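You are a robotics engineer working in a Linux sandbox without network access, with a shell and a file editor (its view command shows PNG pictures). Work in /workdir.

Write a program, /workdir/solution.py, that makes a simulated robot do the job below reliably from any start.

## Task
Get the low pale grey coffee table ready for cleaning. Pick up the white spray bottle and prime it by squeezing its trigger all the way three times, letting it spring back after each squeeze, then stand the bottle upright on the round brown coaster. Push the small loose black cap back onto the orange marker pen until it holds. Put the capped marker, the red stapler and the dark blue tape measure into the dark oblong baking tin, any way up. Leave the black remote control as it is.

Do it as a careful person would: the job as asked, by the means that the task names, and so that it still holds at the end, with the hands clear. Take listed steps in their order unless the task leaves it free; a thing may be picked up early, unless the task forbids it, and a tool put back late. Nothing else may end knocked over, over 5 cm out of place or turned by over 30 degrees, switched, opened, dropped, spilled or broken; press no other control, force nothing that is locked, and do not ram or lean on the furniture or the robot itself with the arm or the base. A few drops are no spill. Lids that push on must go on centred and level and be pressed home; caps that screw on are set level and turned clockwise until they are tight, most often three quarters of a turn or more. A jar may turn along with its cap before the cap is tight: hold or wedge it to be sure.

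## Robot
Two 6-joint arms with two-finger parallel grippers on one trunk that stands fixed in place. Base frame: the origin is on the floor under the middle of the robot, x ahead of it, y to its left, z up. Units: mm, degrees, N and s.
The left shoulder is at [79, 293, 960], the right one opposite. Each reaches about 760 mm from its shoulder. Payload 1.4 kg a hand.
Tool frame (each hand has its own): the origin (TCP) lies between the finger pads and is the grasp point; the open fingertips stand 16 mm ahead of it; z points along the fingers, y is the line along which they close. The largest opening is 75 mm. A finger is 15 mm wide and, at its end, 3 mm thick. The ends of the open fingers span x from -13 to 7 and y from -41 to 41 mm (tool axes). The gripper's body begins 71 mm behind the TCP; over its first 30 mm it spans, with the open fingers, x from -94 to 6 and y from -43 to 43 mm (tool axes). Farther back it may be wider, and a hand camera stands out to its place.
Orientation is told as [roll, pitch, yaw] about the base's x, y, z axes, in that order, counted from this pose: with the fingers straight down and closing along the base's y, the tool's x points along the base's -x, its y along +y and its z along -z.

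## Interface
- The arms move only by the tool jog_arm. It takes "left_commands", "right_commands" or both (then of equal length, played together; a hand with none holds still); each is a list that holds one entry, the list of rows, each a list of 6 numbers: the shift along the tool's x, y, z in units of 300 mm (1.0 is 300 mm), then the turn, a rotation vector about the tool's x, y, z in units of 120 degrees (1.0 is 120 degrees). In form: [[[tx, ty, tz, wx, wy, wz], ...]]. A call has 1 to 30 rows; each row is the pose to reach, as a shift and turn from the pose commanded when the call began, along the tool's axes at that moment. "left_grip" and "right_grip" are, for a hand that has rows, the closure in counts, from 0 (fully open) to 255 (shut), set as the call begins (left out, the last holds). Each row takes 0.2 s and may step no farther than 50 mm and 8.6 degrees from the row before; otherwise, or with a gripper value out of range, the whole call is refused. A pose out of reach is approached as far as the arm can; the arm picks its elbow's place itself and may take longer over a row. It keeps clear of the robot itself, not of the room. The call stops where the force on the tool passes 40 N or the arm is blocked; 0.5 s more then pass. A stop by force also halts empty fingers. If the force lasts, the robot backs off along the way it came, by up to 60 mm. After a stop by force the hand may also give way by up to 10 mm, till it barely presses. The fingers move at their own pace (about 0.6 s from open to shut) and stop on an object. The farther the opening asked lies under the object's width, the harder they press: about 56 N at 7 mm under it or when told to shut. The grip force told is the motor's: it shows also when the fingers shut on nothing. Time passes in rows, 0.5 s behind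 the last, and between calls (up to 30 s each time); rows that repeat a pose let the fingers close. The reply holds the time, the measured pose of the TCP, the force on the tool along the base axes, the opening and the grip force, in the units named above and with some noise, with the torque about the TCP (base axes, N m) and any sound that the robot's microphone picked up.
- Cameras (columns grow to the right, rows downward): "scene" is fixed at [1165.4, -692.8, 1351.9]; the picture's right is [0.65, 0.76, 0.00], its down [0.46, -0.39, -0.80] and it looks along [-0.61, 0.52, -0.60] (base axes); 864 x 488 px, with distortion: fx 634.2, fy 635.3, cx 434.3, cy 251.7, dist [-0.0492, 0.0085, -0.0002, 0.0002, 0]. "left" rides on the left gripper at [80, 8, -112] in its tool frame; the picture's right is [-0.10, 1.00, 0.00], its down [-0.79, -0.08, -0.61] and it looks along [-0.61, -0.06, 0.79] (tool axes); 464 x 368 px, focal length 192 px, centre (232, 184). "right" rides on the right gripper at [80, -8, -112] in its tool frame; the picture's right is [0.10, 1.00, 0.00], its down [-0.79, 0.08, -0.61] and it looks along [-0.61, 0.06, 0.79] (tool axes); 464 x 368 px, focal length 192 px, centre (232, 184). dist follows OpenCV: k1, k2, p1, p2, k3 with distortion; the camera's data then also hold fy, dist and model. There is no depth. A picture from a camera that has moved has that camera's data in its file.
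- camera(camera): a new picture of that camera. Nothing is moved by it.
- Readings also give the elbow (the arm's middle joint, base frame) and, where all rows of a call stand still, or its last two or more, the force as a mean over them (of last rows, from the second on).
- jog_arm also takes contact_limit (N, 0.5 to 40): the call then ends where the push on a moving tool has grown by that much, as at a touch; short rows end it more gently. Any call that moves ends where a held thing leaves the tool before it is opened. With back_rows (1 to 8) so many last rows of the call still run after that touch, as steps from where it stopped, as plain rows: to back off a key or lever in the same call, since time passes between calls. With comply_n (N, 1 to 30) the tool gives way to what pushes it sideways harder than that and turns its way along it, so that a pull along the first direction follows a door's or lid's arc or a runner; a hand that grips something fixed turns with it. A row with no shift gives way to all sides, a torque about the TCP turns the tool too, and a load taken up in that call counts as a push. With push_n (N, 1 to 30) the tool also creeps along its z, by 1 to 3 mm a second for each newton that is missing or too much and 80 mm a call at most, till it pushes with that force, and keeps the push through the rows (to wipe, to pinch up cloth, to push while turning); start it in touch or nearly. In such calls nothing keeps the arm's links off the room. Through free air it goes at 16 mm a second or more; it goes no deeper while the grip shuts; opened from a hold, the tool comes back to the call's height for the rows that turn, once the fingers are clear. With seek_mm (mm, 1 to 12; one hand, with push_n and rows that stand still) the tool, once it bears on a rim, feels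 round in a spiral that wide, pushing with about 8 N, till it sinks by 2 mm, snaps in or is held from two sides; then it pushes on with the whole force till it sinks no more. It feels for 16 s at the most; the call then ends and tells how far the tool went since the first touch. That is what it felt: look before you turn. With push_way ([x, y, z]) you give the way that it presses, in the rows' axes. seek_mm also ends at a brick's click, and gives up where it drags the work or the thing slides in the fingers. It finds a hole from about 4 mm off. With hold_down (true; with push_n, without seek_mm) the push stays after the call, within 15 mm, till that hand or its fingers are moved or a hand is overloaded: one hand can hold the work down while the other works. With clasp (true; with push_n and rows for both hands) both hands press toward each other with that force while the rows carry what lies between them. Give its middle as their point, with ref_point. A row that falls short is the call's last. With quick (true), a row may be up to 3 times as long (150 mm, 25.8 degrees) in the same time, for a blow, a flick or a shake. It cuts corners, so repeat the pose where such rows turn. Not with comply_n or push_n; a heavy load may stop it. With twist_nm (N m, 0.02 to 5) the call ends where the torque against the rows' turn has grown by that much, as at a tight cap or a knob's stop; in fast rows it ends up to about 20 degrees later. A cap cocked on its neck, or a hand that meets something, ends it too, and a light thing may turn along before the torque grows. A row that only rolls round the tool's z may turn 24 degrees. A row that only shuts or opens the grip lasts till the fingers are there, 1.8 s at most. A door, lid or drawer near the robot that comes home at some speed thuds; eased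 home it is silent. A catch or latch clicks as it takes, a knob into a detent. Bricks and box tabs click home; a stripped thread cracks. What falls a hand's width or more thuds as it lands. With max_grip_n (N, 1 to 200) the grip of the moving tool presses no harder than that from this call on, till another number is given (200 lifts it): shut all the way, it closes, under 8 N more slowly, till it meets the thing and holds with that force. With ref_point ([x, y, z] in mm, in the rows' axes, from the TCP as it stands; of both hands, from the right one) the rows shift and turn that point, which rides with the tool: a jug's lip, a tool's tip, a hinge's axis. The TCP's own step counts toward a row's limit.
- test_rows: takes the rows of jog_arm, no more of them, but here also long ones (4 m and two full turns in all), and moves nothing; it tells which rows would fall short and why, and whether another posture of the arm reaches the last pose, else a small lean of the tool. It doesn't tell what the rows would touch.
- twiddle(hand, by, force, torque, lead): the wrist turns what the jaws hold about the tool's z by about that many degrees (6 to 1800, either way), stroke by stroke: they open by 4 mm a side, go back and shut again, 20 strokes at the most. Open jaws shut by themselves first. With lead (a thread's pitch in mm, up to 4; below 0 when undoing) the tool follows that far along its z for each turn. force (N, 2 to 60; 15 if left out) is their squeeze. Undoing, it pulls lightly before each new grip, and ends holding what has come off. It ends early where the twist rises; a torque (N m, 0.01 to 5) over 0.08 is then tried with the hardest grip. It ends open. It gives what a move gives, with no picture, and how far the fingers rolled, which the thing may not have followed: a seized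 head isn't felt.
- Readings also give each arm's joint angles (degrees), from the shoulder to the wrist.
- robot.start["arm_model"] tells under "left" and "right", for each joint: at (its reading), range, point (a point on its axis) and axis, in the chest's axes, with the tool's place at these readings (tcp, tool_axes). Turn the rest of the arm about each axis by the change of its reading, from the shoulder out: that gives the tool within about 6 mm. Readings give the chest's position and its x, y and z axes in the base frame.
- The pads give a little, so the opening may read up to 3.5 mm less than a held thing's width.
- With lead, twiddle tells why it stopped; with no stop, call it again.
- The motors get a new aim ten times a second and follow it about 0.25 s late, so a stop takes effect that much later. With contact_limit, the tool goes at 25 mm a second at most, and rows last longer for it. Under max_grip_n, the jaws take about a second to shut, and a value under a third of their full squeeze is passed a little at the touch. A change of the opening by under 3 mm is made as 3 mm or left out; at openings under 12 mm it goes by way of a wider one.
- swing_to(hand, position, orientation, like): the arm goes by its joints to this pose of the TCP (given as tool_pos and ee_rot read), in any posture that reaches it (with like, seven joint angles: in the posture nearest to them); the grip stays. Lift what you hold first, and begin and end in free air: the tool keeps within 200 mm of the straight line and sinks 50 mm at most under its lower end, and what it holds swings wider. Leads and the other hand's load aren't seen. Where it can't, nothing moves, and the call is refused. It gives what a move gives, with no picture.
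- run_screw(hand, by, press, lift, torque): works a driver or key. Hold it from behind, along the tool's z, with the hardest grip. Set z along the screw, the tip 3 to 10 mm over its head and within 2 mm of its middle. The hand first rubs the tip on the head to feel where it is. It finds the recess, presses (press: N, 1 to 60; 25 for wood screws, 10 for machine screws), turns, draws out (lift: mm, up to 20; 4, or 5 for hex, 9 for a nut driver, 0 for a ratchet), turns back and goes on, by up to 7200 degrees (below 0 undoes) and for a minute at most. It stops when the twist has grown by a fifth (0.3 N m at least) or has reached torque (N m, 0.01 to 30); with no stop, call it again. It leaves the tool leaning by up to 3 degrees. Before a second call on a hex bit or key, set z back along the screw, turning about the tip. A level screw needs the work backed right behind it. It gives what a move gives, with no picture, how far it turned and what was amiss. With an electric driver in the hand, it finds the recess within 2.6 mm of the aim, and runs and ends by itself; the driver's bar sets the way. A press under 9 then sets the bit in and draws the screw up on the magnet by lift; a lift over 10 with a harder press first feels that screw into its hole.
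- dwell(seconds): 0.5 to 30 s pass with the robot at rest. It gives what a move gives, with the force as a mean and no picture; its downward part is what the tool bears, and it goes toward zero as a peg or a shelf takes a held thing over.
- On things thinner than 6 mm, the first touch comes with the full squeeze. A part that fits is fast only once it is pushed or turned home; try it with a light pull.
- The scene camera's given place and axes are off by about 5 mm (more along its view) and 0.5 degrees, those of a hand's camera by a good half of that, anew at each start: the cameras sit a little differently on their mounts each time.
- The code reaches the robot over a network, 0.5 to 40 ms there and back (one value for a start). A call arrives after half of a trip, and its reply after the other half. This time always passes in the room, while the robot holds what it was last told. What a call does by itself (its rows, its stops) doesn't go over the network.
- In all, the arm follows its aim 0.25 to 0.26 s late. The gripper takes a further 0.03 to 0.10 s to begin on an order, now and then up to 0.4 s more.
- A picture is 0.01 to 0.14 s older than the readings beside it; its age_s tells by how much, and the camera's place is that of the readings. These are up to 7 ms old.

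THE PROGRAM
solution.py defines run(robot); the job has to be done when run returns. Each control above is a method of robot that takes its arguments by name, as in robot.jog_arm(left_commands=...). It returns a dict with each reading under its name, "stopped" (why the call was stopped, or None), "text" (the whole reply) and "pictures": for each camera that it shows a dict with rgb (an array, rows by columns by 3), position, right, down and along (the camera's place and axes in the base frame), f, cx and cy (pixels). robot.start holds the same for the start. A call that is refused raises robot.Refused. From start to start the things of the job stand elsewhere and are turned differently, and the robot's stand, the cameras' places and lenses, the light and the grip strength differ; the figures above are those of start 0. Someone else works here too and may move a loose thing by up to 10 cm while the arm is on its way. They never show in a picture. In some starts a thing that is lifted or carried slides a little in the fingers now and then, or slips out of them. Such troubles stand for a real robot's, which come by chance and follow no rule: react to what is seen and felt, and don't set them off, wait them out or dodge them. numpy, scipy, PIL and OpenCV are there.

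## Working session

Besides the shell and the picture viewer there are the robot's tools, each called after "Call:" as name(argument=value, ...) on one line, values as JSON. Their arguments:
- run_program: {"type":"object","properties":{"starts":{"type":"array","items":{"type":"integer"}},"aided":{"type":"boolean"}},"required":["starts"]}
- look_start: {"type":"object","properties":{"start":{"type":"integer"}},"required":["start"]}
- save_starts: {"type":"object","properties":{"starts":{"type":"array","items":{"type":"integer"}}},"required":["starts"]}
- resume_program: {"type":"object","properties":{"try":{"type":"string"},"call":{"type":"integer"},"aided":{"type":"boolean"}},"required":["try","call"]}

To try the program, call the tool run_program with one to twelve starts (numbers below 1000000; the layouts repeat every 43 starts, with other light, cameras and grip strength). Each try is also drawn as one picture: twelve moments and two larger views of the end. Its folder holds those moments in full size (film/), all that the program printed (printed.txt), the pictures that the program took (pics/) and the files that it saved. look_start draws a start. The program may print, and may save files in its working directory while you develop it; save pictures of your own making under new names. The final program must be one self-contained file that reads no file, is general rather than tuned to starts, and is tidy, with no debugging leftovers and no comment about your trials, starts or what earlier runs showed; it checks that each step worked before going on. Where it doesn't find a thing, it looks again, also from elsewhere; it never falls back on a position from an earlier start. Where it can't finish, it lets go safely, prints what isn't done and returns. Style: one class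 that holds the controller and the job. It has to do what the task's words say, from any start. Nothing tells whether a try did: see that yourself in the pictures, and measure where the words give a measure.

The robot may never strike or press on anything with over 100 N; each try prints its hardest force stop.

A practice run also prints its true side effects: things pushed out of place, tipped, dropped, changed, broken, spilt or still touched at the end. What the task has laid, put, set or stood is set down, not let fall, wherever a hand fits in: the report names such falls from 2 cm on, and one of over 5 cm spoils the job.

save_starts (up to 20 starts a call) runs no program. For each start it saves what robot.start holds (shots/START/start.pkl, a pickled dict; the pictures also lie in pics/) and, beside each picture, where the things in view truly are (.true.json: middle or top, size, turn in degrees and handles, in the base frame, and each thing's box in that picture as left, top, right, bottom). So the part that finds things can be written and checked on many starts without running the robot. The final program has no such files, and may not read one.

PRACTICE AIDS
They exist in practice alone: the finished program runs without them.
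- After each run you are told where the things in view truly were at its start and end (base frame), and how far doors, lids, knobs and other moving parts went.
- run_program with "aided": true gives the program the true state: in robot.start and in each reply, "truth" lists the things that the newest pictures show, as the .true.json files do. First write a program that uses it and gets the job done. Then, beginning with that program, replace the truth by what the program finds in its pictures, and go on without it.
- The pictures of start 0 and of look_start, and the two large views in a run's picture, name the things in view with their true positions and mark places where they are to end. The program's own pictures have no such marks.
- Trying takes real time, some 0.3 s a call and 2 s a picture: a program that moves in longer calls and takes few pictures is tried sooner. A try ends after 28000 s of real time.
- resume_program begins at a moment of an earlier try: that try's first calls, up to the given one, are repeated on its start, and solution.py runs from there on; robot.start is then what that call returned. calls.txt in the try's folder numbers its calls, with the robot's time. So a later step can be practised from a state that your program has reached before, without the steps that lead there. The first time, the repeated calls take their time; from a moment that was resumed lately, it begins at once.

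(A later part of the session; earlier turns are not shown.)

View /workdir/v/s.png

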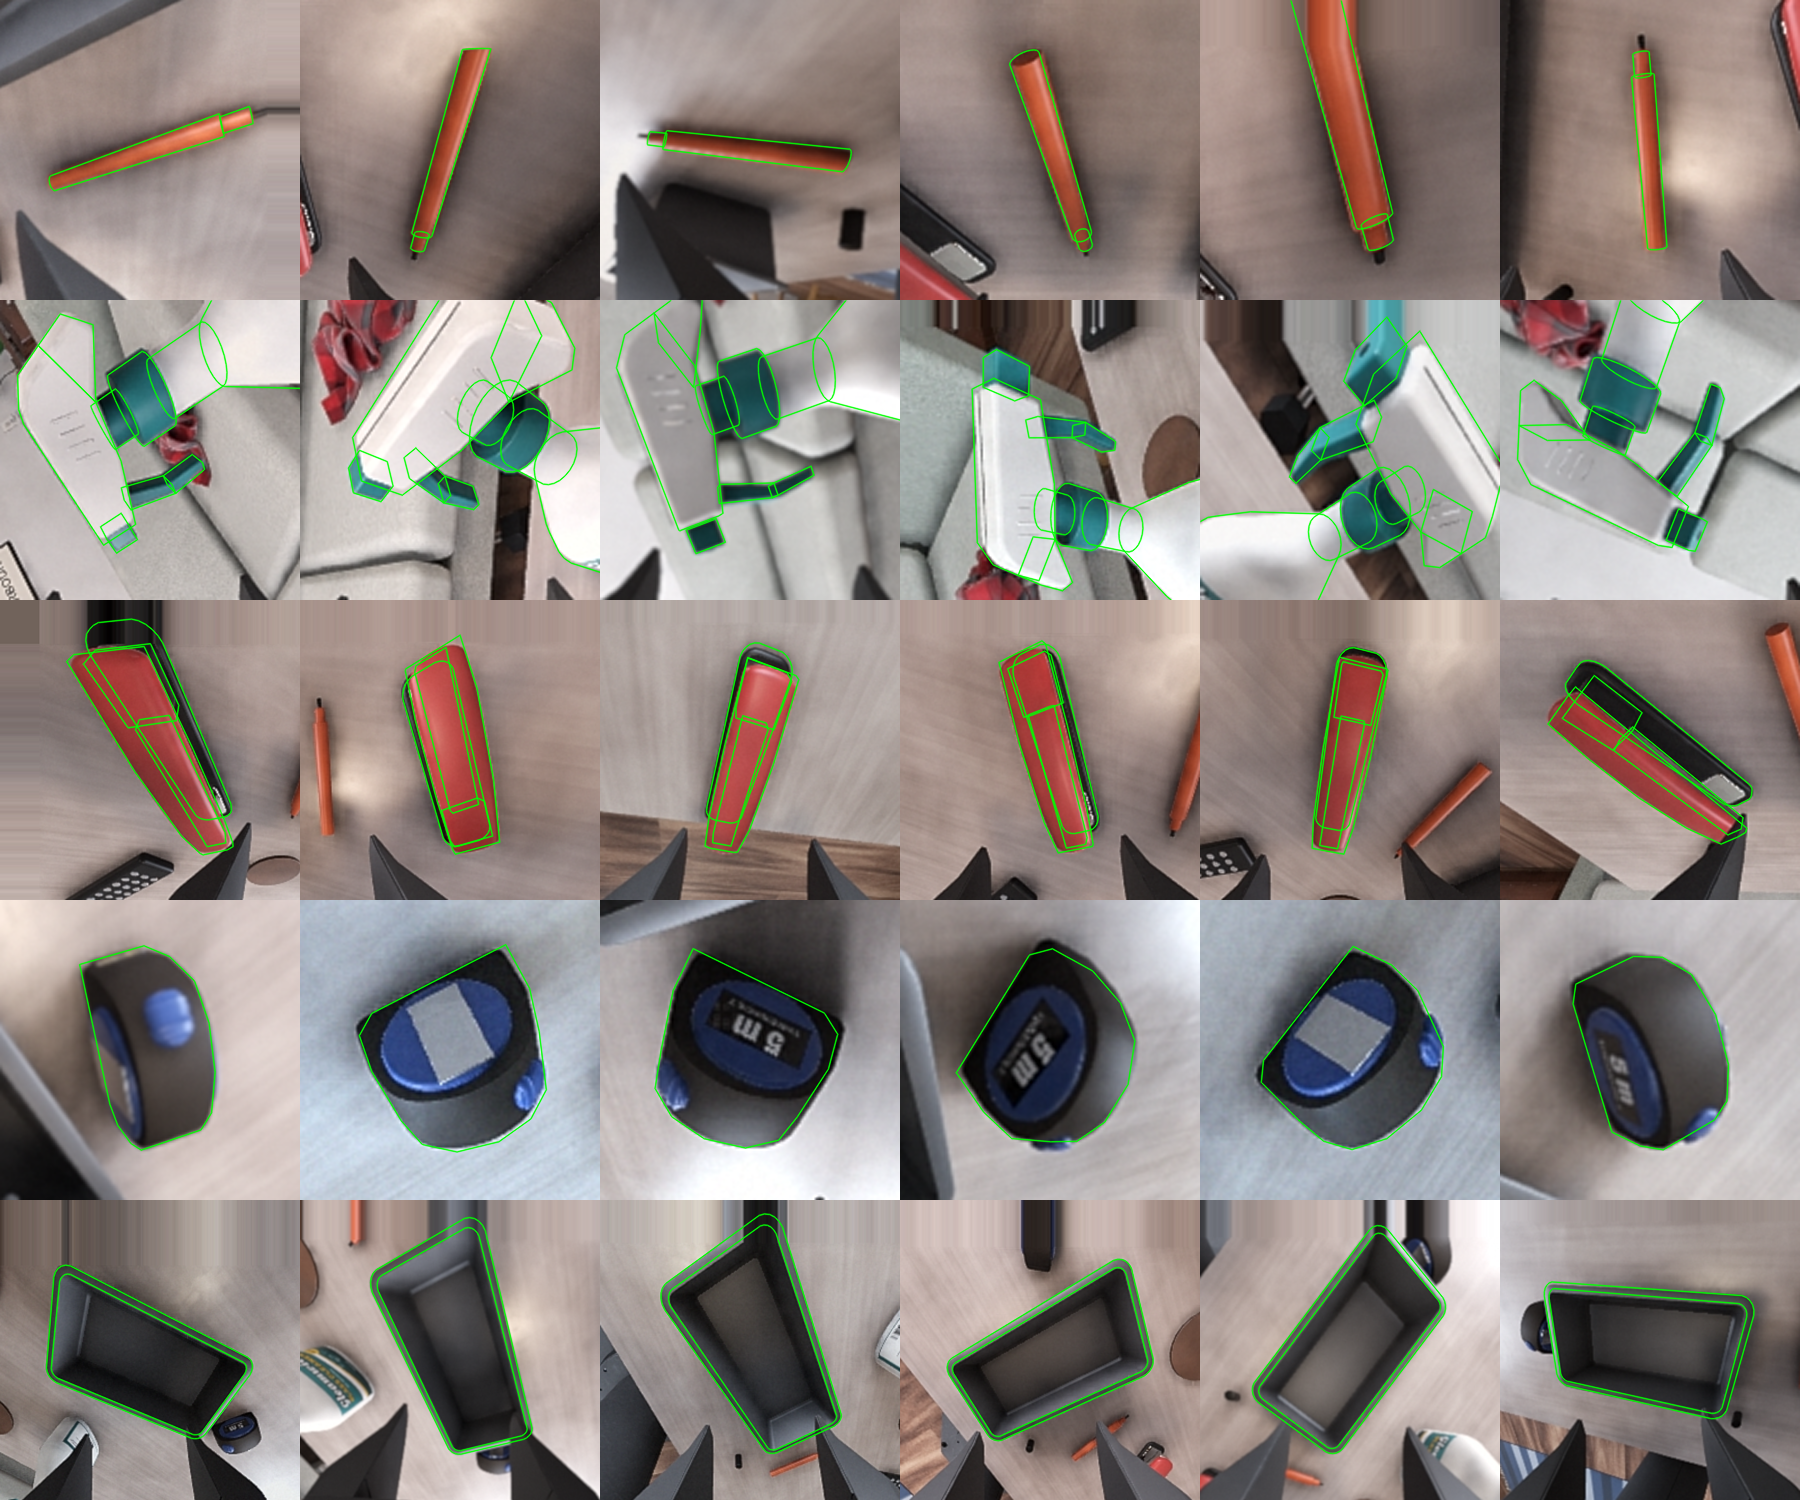

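```bash
cd /workdir && ls -la && ls src runs v | head -150 && cat src/a_geometry.py src/b_arm.py
```

```text
total 124
drwxr-xr-x  9 agent agent 4096 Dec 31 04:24 .
drwxr-xr-x 22 root  root  4096 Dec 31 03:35 ..
drwxr-xr-x  2 agent agent 4096 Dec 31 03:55 __pycache__
-rw-r--r--  1 agent agent 2753 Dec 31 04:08 anchor.py
-rw-r--r--  1 agent agent 4158 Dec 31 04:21 batch.py
-rw-r--r--  1 agent agent 2017 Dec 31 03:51 calib0.py
-rw-r--r--  1 agent agent   53 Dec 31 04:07 colstat.py
-rw-r--r--  1 agent agent  828 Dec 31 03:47 crop.py
-rw-r--r--  1 agent agent 1164 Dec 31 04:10 dev.py
-rw-r--r--  1 agent agent 2018 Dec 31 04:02 errfit.py
-rw-r--r--  1 agent agent 2090 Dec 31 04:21 errmodel.py
-rw-r--r--  1 agent agent  723 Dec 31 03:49 kin0.py
-rw-r--r--  1 agent agent 5524 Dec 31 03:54 lib0.py
-rw-r--r--  1 agent agent  455 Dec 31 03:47 mont.py
-rw-r--r--  1 agent agent 1348 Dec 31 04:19 perpic.py
drwxr-xr-x  2 agent agent 4096 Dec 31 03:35 pics
-rw-r--r--  1 agent agent 1789 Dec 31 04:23 rect.py
drwxr-xr-x 13 agent agent 4096 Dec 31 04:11 runs
-rw-r--r--  1 agent agent 4175 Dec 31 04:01 sfm.py
-rw-r--r--  1 agent agent 4017 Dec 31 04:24 shapefit.py
-rw-r--r--  1 agent agent  681 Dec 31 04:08 shapes0.py
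-rw-r--r--  1 agent agent  949 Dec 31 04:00 sheet.py
drwxr-xr-x 32 agent agent 4096 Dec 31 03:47 shots
-rw-r--r--  1 agent agent 1730 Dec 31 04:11 solution.py
drwxr-xr-x  2 agent agent 4096 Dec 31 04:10 src
drwxr-xr-x  3 agent agent 4096 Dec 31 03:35 start0
-rw-r--r--  1 agent agent  633 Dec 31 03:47 tab.py
drwxr-xr-x  2 agent agent 4096 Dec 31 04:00 v
runs:
003_start0
004_start0
004_start1
005_start1
005_start2
005_start5
006_start2
007_start10
007_start2
007_start3
007_start5

src:
a_geometry.py
b_arm.py
c_shapes.py
d_vision.py

v:
c.png
h.png
m1.png
m2.png
s.png
import itertools
from collections import namedtuple
from types import SimpleNamespace

import cv2
import numpy as np
from scipy.ndimage import maximum_filter
from scipy.spatial import ConvexHull
from scipy.spatial.transform import Rotation

# Lengths are in mm, angles in degrees. A pose is a 4 x 4 matrix; a twist is a
# small motion in a pose's own axes: rotation vector first, then shift.

X, Y, Z = np.eye(3)
RAD = np.pi / 180


def unit(v):
    return v / np.linalg.norm(v, axis=-1, keepdims=True)


def skew(v):
    return np.array([[0, -v[2], v[1]], [v[2], 0, -v[0]], [-v[1], v[0], 0.0]])


def shift(x=0.0, y=0.0, z=0.0):
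    pose = np.eye(4)
    pose[:3, 3] = x, y, z
    return pose


def turn(axis, angle):
    """The pose turned by an angle about a unit axis."""
    k, pose = skew(axis), np.eye(4)
    pose[:3, :3] += np.sin(angle * RAD) * k + (1 - np.cos(angle * RAD)) * k @ k
    return pose


def from_twist(twist):
    angle = np.linalg.norm(twist[:3])
    return shift(*twist[3:]) @ turn(np.array(twist[:3]) / (angle or 1), angle)


def to_twist(pose):
    return np.r_[Rotation.from_matrix(pose[:3, :3]).as_rotvec() / RAD, pose[:3, 3]]


def inverse(pose):
    back = np.eye(4)
    back[:3, :3] = pose[:3, :3].T
    back[:3, 3] = -pose[:3, 3] @ pose[:3, :3]
    return back


def carry(pose, points):
    return np.asarray(points) @ pose[:3, :3].T + pose[:3, 3]


def apart(a, b):
    """The distance and the angle between two poses."""
    cosine = (np.sum(a[:3, :3] * b[:3, :3]) - 1) / 2
    return np.linalg.norm(a[:3, 3] - b[:3, 3]), np.arccos(np.clip(cosine, -1, 1)) / RAD


def lever(frame, body):
    """Maps a twist of a frame to the twist of a body that rides on it."""
    seen = inverse(body) @ frame
    matrix = np.zeros((6, 6))
    matrix[:3, :3] = matrix[3:, 3:] = seen[:3, :3]
    matrix[3:, :3] = skew(seen[:3, 3]) @ seen[:3, :3] * RAD
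    return matrix


def heading(v):
    return np.arctan2(v[1], v[0]) / RAD


def wrap(angle):
    return (angle + 180) % 360 - 180


def ramp(value, zero, one):
    return np.clip((value - zero) / (one - zero), 0, 1)


# The arms. Joints: base yaw, shoulder, elbow and wrist pitch, wrist yaw, roll.

SIDE = {"left": 1, "right": -1}
OTHER = {"left": "right", "right": "left"}
LINKS = [((0, 0, 0), 2), ((20, 0, 0), 1), ((0, 0, 264), 1),
         ((-60, 0, 245), 1), ((0, 0, 74), 0), ((0, 0, 0), 2)]
WRIST_TO_TCP = np.array([44, 0, 166.3])
LOWEST = np.array([-110, -84, 18, -84, -80, -114])
HIGHEST = np.array([110, 114, 160, 84, 80, 114])
FINGERS_DOWN = turn(Y, 180)


def arm_base(hand):
    return np.array([60, 300 * SIDE[hand], 960.0])


def link_poses(hand, joints):
    """The poses of the six links, and last of the tool."""
    poses = [shift(*arm_base(hand))]
    for (offset, axis), angle in zip(LINKS, joints):
        step = turn((X, Y, Z)[axis], angle)
        step[:3, 3] = offset
        poses.append(poses[-1] @ step)
    return poses[1:] + [poses[-1] @ shift(*WRIST_TO_TCP)]


def tool_at(hand, joints):
    return link_poses(hand, joints)[-1]


def joints_for(hand, tool):
    """The elbow-up joint angles for a tool pose; None if it is out of reach."""
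    wrist = carry(tool, -WRIST_TO_TCP) - arm_base(hand)
    yaw = heading(wrist)
    axes = (turn(Z, -yaw) @ tool)[:3, :3]
    pitch = np.arctan2(axes[0, 2], axes[2, 2])
    out = np.hypot(*wrist[:2]) - 20 - 74 * np.sin(pitch)
    up = wrist[2] - 74 * np.cos(pitch)
    upper, fore = 264, np.hypot(60, 245)
    cosine = (out**2 + up**2 - upper**2 - fore**2) / (2 * upper * fore)
    if abs(cosine) > 1:
        return None
    bend = np.arccos(cosine)
    shoulder = np.arctan2(out, up) - np.arctan2(fore * np.sin(bend), upper + fore * cosine)
    elbow = bend + np.arctan2(60, 245)
    joints = wrap(np.array([yaw * RAD, shoulder, elbow, pitch - shoulder - elbow,
                            np.arcsin(np.clip(-axes[1, 2], -1, 1)),
                            np.arctan2(axes[1, 0], axes[1, 1])]) / RAD)
    return joints if np.all((LOWEST <= joints) & (joints <= HIGHEST)) else None
```

```bash
cd /workdir && cat src/c_shapes.py src/d_vision.py dev.py lib0.py
```

```text
Part = namedtuple("Part", "colour points planes")
def solid(colour, *point_sets):
    points = np.vstack(point_sets)
    hull = ConvexHull(points)
    return Part(colour, points[hull.vertices], np.unique(hull.equations.round(4), axis=0))
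def ring(z, long, wide=None, corner=None, x=0):
    wide = wide or long
    corner = corner or wide
    angles = np.arange(7.5, 360, 15) * RAD
    cos, sin = np.cos(angles), np.sin(angles)
    return np.c_[x + np.sign(cos) * (long - corner) + corner * cos,
                 np.sign(sin) * (wide - corner) + corner * sin, z + 0 * cos]
def slab(half, *profile):
    return np.array([(x, y, z) for x, z in profile for y in (-half, half)], float)
SHAPES = {
 'coaster':[solid('brown',ring(0,48),ring(6,48))],
 'cap':[solid('dark',ring(-15.5,7),ring(15.5,7))],
 'pen':[solid('orange',ring(-62,7),ring(41,7)),solid('orange',ring(41,5.3),ring(53,5))],
 'remote':[solid('dark',ring(1,22.5,85,5),ring(16,22.5,85,5))],
 'tin':[solid('dark',ring(0,105,45,10),ring(66,119,59,12)),solid('dark',ring(66,125,65,16),ring(70,125,65,16))],
}
# Pictures: the outlines of the shapes are laid on colour maps and fitted to edges.

COLOURS = ["red", "orange", "teal", "blue", "brown", "dark"]
Outline = namedtuple("Outline", "points pixels normals colours depths")
Fit = namedtuple("Fit", "twist weight pull quality shown")


def make_view(camera, picture):
    """A picture freed from distortion, with one map for each colour."""
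    focal = np.array([picture["f"], picture.get("fy", picture["f"])])
    centre = np.array([picture["cx"], picture["cy"]]) - 0.5
    rgb = picture["rgb"].astype(np.float32)
    if "dist" in picture:
        lens = np.array([[focal[0], 0, centre[0]], [0, focal[1], centre[1]], [0, 0, 1]])
        rgb = cv2.undistort(rgb, lens, np.array(picture["dist"], float))
    rgb = cv2.GaussianBlur(rgb, (0, 0), 0.6)
    light = rgb.mean(axis=2)
    logs = np.log(rgb + 8)
    warm, yellow = logs[..., 0] - logs[..., 1], logs[..., 1] - logs[..., 2]
    pale = (abs(warm - 0.06) < 0.15) & (abs(yellow) < 0.12) & (light > 95) & (light < 240)
    if pale.sum() > 500:
        warm, yellow = warm - np.median(warm[pale]), yellow - np.median(yellow[pale])
    hue = yellow / np.maximum(warm, 0.05)
    dim = -np.log(light + 12) / 0.7
    maps = [ramp(warm, 0.12, 0.4) * ramp(hue, 0.3, 0.15),
            ramp(warm, 0.15, 0.42) * ramp(hue, 0.15, 0.3),
            ramp(-warm, 0.2, 0.5) * ramp(-yellow, 0.35, 0.2),
            ramp(-yellow, 0.12, 0.35),
            ramp(warm + yellow, 0.02, 0.2) * ramp(warm, 0.5, 0.35) * 0.6 + 0.6 * dim,
            dim]
    given = shift(*picture["position"])
    given[:3, :3] = Rotation.from_matrix(
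        np.c_[picture["right"], picture["down"], picture["along"]]).as_matrix()
    return SimpleNamespace(camera=camera, given=given, focal=focal, centre=centre, rgb=rgb,
                           maps=np.array(maps, np.float32), size=np.array(light.shape[::-1]))


def project(view, points):
    """The pixels of points given in the camera's axes."""
    return points[..., :2] / np.maximum(points[..., 2:], 1) * view.focal + view.centre


def sample(image, pixels):
    grid = pixels.astype(np.float32)
    return cv2.remap(image, grid[..., 0], grid[..., 1], cv2.INTER_LINEAR,
                     borderMode=cv2.BORDER_REPLICATE)


def ray_span(part, eye, points):
    """Where the rays from the eye (0) through the points (1) enter and leave a part."""
    start = part.planes[:, :3] @ eye + part.planes[:, 3] - 0.4
    rate = (points - eye) @ part.planes[:, :3].T
    cross = -start / np.where(rate == 0, 1e-9, rate)
    return (np.where(rate < 0, cross, -np.inf).max(axis=1),
            np.where(rate >= 0, cross, np.inf).min(axis=1))


def outline(view, shape, seen, count=90):
    """Samples along the visible outlines of a shape's coloured parts."""
    eye, rims = inverse(seen)[:3, 3], []
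    for part in shape:
        points = carry(seen, part.points)
        if part.colour in COLOURS and points[:, 2].min() > 25:
            pixels = project(view, points)
            corners = cv2.convexHull(pixels.astype(np.float32), returnPoints=False)[:, 0]
            corners = np.r_[corners, corners[0]]
            sides = np.diff(pixels[corners], axis=0)
            rims.append((part, corners, sides, np.r_[0, np.linalg.norm(sides, axis=1).cumsum()]))
    step = max(1.5, sum(run[-1] for *_, run in rims) / count)
    found = [(np.zeros((0, 3)), np.zeros((0, 2)), np.zeros(0, int), np.zeros(0))]
    for part, corners, sides, run in rims:
        along = np.arange(step / 2, run[-1], step)
        points = np.array([np.interp(along, run, c) for c in part.points[corners].T]).T
        normals = unit(sides[np.searchsorted(run, along) - 1] @ [[0, -1], [1, 0]])
        free = np.ones(len(along), bool)
        for other in shape:
            if other is not part:
                enter, leave = ray_span(other, eye, points)
                free &= (enter > leave) | ((enter > 1) & (other.colour != part.colour))
        rim = project(view, carry(seen, part.points[corners])).astype(np.float32)
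        depth = np.clip(0.7 * cv2.contourArea(rim) / run[-1], 1.5, 7)
        found.append((points[free], normals[free],
                      np.full(free.sum(), COLOURS.index(part.colour)), np.full(free.sum(), depth)))
    points, normals, colours, depths = map(np.concatenate, zip(*found))
    return Outline(points, project(view, carry(seen, points)), normals, colours, depths)


def look_up(view, maps, layers, pixels):
    x, y = np.moveaxis(np.clip(np.rint(pixels), 0, view.size - 1).astype(int), -1, 0)
    return maps[layers, y, x]


def best_shift(view, rim, clear, radius):
    """The shift in the picture at which an outline has most contrast, and that contrast."""
    steps = np.linspace(-radius, radius, 2 * int(min(radius / rim.depths.min(), 11) + 1) + 1)
    shifts = np.stack(np.meshgrid(steps, steps), axis=-1).reshape(-1, 1, 2)
    pixels, across = rim.pixels + shifts, rim.normals * rim.depths[:, None]
    contrast = (look_up(view, view.maps, rim.colours, pixels - across)
                - look_up(view, view.maps, rim.colours, pixels + across))
    usable = look_up(view, clear[None], 0, pixels)
    scores = np.where(usable, np.clip(contrast, -0.3, 0.8), 0.15).mean(axis=1)
    scores -= 0.03 * np.linalg.norm(shifts[:, 0], axis=1) / radius
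    return shifts[scores.argmax(), 0], scores.max()


def find_edges(view, rim, reach):
    """How far outside each sample its edge lies, and how plain that edge is."""
    steps = np.arange(-reach - 2, reach + 2.1, 0.5)
    lines = rim.pixels[:, None] + steps[:, None] * rim.normals[:, None]
    rgb = sample(view.rgb, lines)
    sharp = np.linalg.norm(rgb[:, 2:] - rgb[:, :-2], axis=2)
    before, here, after = sharp[:, 2:-4], sharp[:, 3:-3], sharp[:, 4:-2]
    colour = np.zeros(lines.shape[:2])
    for layer in np.unique(rim.colours):
        colour[rim.colours == layer] = sample(view.maps[layer], lines[rim.colours == layer])
    plain = ramp(colour[:, :-8] - colour[:, 8:], 0.05, 0.35) * ramp(here, 3, 14)
    steps = steps[4:-4]
    score = plain * np.sqrt(here) * (here >= before) * (here >= after)
    best = np.arange(len(score)), (score / (1 + (steps / reach) ** 2)).argmax(axis=1)
    bend = np.minimum(before[best] - 2 * here[best] + after[best], -1e-6)
    fine = np.clip(0.25 * (before[best] - after[best]) / bend, -0.25, 0.25)
    return steps[best[1]] + fine, plain[best] * (score[best] > 0)


def pixel_rates(view, rim, seen):
    """How fast each sample moves outward with each part of the thing's twist."""
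    points = carry(seen, rim.points)
    flat = rim.normals * view.focal / points[:, 2:]
    rates = np.c_[flat, -(flat * points[:, :2]).sum(axis=1) / points[:, 2]] @ seen[:3, :3]
    return np.c_[np.cross(rim.points, rates) * RAD, rates]


def fit_shape(view, shape, expected, spread, clear, radius, roughness):
    """Fits a shape to a picture, from a pose with the given covariance.

    The picture's own evidence on the twist is returned as an information
    matrix (weight) and vector (pull). None if too little of the thing shows.
    """
    twist, rim = np.zeros(6), outline(view, shape, expected)
    if len(rim.points) < 8:
        return None
    rates = pixel_rates(view, rim, expected)
    moved = rim.normals @ best_shift(view, rim, clear, radius)[0]
    twist = spread @ np.linalg.solve(np.eye(6) + rates.T @ rates @ spread / 50, rates.T @ moved / 50)
    slop = np.diag(np.r_[[0.3] * 3, [roughness] * 3] ** 2)
    for reach in np.maximum(rim.depths.max() * np.array([1.6, 1.2, 0.8, 0.5, 0]), 2).round():
        seen = expected @ from_twist(twist)
        rim = outline(view, shape, seen)
        usable = look_up(view, clear[None], 0, rim.pixels)
        if usable.sum() < 8:
            return None
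        shown, rim = usable.mean(), Outline(*(field[usable] for field in rim))
        offsets, plain = find_edges(view, rim, reach)
        rates = np.c_[pixel_rates(view, rim, seen), np.ones(len(plain))]
        wanted, misses = offsets + rates[:, :6] @ twist, offsets
        scale = 0.5 + roughness * view.focal[0] / seen[2, 3]
        for scale in (max(reach / 2, scale), scale, scale):
            weights = plain / (1 + (misses / scale) ** 2) ** 2 / scale**2
            both = rates.T * weights @ np.c_[rates, wanted]
            # The seventh unknown is how much blur widens the whole outline.
            both = both[:6] - np.outer(both[:6, 6], both[6]) / (both[6, 6] + 1 / 0.25**2)
            both = np.linalg.solve(np.eye(6) + both[:, :6] @ slop, both)
            weight, pull = both[:, :6], both[:, 7]
            loose = np.linalg.solve(np.eye(6) + weight @ spread, pull)
            twist = spread @ loose
            misses = wanted - rates[:, :6] @ (twist + slop @ loose)
    return Fit(twist, weight, pull, np.mean(plain * (abs(misses) < 1.3 * scale)), shown)


import sys,pickle,json,os,glob
for f in('src/a_geometry.py','src/b_arm.py','src/c_shapes.py','src/d_vision.py'): exec(compile(open('/workdir/'+f).read(),f,'exec'))
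np.set_printoptions(precision=2,suppress=True,linewidth=170)
NAMES={'bottle':'spray bottle','coaster':'coaster','pen':'marker pen','cap':'marker cap','tin':'loaf tin','stapler':'stapler','tape':'tape measure','remote':'remote control'}
def truth(s):
    T={}
    for c in ['left','right','scene']:
        for t in json.load(open(f'/workdir/shots/{s}/pics/000_{c}.true.json'))['things']: T[t['name']]=t
    return T
def true_pose(n,t):
    c=t['centre']
    if n=='pen': return shift(*c)@turn(Z,t['yaw'])@turn(X,90)
    if n=='cap': return shift(*c[:2],467.5)
    return shift(c[0],c[1],452)@turn(Z,t['yaw'])
def true_poses(s):
    T=truth(s);return {n:true_pose(n,T[m]) for n,m in NAMES.items() if m in T}
def draw(im,view,shape,seen,k=1,col=(0,255,0),off=(0,0)):
    for p in shape:
        c=carry(seen,p.points)
        if c[:,2].min()>5:
            h=cv2.convexHull(((project(view,c)-off+.5)*k-.5).astype(np.float32));cv2.polylines(im,[np.rint(h*16).astype(np.int32)],True,col,1,cv2.LINE_AA,4)
import numpy as np, pickle
from scipy.spatial.transform import Rotation as Ro
np.set_printoptions(precision=2,suppress=True,linewidth=170)
SIDE={'left':1,'right':-1}
R0=np.diag([-1.,1,-1])
def rot(ax,deg):
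    return Ro.from_rotvec(np.radians(deg)*np.asarray(ax,float)).as_matrix()
def pose(p,R=np.eye(3)):
    T=np.eye(4);T[:3,:3]=R;T[:3,3]=p;return T
def inv(T): return pose(-T[:3,:3].T@T[:3,3],T[:3,:3].T)
X,Y,Z=np.eye(3)
# joints in a side-free convention: yaw(+z), 3 pitches(+y), wrist(+x), roll(+z)
def to_q(h,j):
    s=-SIDE[h];return np.array([s*j[0],j[1],j[3],j[4],s*(j[5]-90),s*j[6]])
def limits(h):
    lo=np.array([-148 if h=='right' else -173,-88,2,-88,-88,-118.]);hi=np.array([173 if h=='right' else 148,118,175,88,88,118.]);return lo,hi
LINKS=[((0,0,0),Z),((20,0,0),Y),((0,0,264),Y),((-60,0,245),Y),((0,0,74),X),((0,0,0),Z)]
def frames(h,q):
    T=pose((60,300*SIDE[h],960));F=[]
    for (o,a),v in zip(LINKS,q):
        T=T@pose(o,rot(a,v));F.append(T)
    return F+[T@pose((44,0,166.3))]
def fk(h,q): return frames(h,q)[-1]
def ik(h,T):
    R=T[:3,:3];W=T[:3,3]-R@[44,0,166.3]-[60,300*SIDE[h],960]
    q1=np.degrees(np.arctan2(W[1],W[0]));Rp=rot(Z,-q1)@R;z=Rp[:,2]
    q5=np.degrees(np.arcsin(np.clip(-z[1],-1,1)));th=np.degrees(np.arctan2(z[0],z[2]))
    M=(rot(Y,th)@rot(X,q5)).T@Rp;q6=np.degrees(np.arctan2(M[1,0],M[0,0]))
    a=np.hypot(W[0],W[1])-20-74*np.sin(np.radians(th));b=W[2]-74*np.cos(np.radians(th))
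    L1,L2=264,np.hypot(60,245);c=(a*a+b*b-L1*L1-L2*L2)/(2*L1*L2)
    if abs(c)>1: return None
    e=np.arccos(c);q2=np.degrees(np.arctan2(a,b)-np.arctan2(L2*np.sin(e),L1+L2*np.cos(e)));q3=np.degrees(e+np.arctan2(60,245))
    q=np.array([q1,q2,q3,(th-q2-q3+180)%360-180,q5,q6]);lo,hi=limits(h)
    return q if np.all(q>=lo)and np.all(q<=hi) else None
def read_pose(r,h): return pose(r[h+'_tool_pos'],Ro.from_euler('xyz',r[h+'_ee_rot'],degrees=True).as_matrix()@R0)
def rpy(T): return list(Ro.from_matrix(T[:3,:3]@R0).as_euler('xyz',degrees=True))
def row(A,B):
    D=inv(A)@B;return list(D[:3,3]/300)+list(np.degrees(Ro.from_matrix(D[:3,:3]).as_rotvec())/120)
def dist(A,B):
    r=np.array(row(A,B));return np.linalg.norm(r[:3])*300,np.linalg.norm(r[3:])*120
def lerp(A,B,n):
    r=np.array(row(A,B));return [A@pose(r[:3]*300*k/n,Ro.from_rotvec(np.radians(r[3:]*120*k/n)).as_matrix()) for k in range(1,n+1)]
def aim(p,yaw,tilt,roll=0): return pose(p,rot(Z,yaw)@rot(Y,180-tilt)@rot(Z,roll))
class Bot:
    def __init__(s,robot):
        s.robot=robot;s.r=robot.start;s.cmd={h:read_pose(s.r,h) for h in SIDE};s.log=[]
    def rec(s,tag,r):
        s.r=r;s.log.append((tag,{k:v for k,v in r.items()},{h:s.cmd[h].copy() for h in SIDE}));return r
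    def swing(s,h,T):
        r=s.robot.swing_to(hand=h,position=list(map(float,T[:3,3])),orientation=rpy(T));s.cmd[h]=T;return s.rec('swing',r)
    def play(s,h,Ts,grip=None,tag='jog',**k):
        for i in range(0,len(Ts),30):
            c=Ts[i:i+30];kw={h+'_commands':[[row(s.cmd[h],T) for T in c]]}
            if grip is not None: kw[h+'_grip']=grip
            r=s.robot.jog_arm(**kw,**k);s.cmd[h]=c[-1];s.rec(tag,r)
            if r['stopped']: print('STOP',r['stopped']);break
        return r
    def line(s,h,T,v=35,**k):
        d,a=dist(s.cmd[h],T);return s.play(h,lerp(s.cmd[h],T,max(1,int(np.ceil(max(d/v,a/8))))),**k)
    def joint(s,h,q,**k):
        q0=ik(h,s.cmd[h])
        for n in range(1,200):
            Ts=[s.cmd[h]]+[fk(h,q0+(q-q0)*i/n) for i in range(1,n+1)]
            if all(d<45 and a<8.3 for d,a in map(dist,Ts,Ts[1:])):break
        return s.play(h,Ts[1:],**k)
    def q(s,h): return to_q(h,s.r[h+'_joint angles'])
    def cam(s,c,tag='cam'):
        r=s.robot.camera(camera=c);s.log.append((tag,{**s.r,**r},{h:s.cmd[h].copy() for h in SIDE}));return r['pictures'][c]
    def save(s): pickle.dump(s.log,open('log.pkl','wb'))
import json
def truth(s):
    T={}
    for c in ['left','right','scene']:
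        for t in json.load(open(f'/workdir/shots/{s}/pics/000_{c}.true.json'))['things']: T[t['name']]=t
    return T
def spheres(h,q):
    F=frames(h,q);S=[]
    def add(T,pts): S.extend([*(T@[*p[:3],1])[:3],p[3]] for p in pts)
    add(F[1],[(0,0,z,50) for z in(90,180,264)])
    add(F[2],[(-60,0,z,42) for z in(50,110,180,245)])
    add(F[3],[(0,0,74,42),(-45,0,74,42)])
    add(F[6],[(-44,0,-120,38),(-44,0,-86,45),(-75,25,-86,28),(-75,-25,-86,28),(-10,25,-86,28),(-10,-25,-86,28),(80,0,-112,25),(40,0,-118,15),
      (-3,39,5,12),(-3,-39,5,12),(-10,42,-20,20),(-10,-42,-20,20),(-25,45,-50,30),(-25,-45,-50,30)])
    return np.array(S)
def free(h,q,T,other,m=20):
    S=spheres(h,q);b=np.array(T['spray bottle']['centre'])
    if (S[:,2]-S[:,3]).min()<525+m/2: return False
    d=np.hypot(np.hypot(S[:,0]-b[0],S[:,1]-b[1]),np.maximum(0,S[:,2]-690))-S[:,3]
    if d.min()<65+m: return False
    if (np.linalg.norm(S[:,None,:3]-other[None,:,:3],axis=2)-S[:,3:]-other[:,3]).min()<m: return False
    if np.any((S[3:,0]-S[3:,3]<150)&(S[3:,2]-S[3:,3]<920)): return False
    return True
def go(b,h,q,T,home):
    o='left' if h=='right' else 'right';O=spheres(o,ik(o,b.cmd[o]));q0=ik(h,b.cmd[h])
    ok=lambda a,c:all(free(h,a+(c-a)*t,T,O,10) for t in np.linspace(0.1,1,15))
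    if not free(h,q,T,O): return False
    if ok(q0,q): b.joint(h,q);return True
    if ok(q0,home) and ok(home,q): b.joint(h,home);b.joint(h,q);return True
    return False
def look(h,target,d,yaw,tilt,roll,off=15):
    R=aim((0,0,0),yaw,tilt,roll)[:3,:3];v=rot(Y,-off)@Z
    return pose(np.array(target)-R@(np.array([80,8*SIDE[h],-112])+d*v),R)
```

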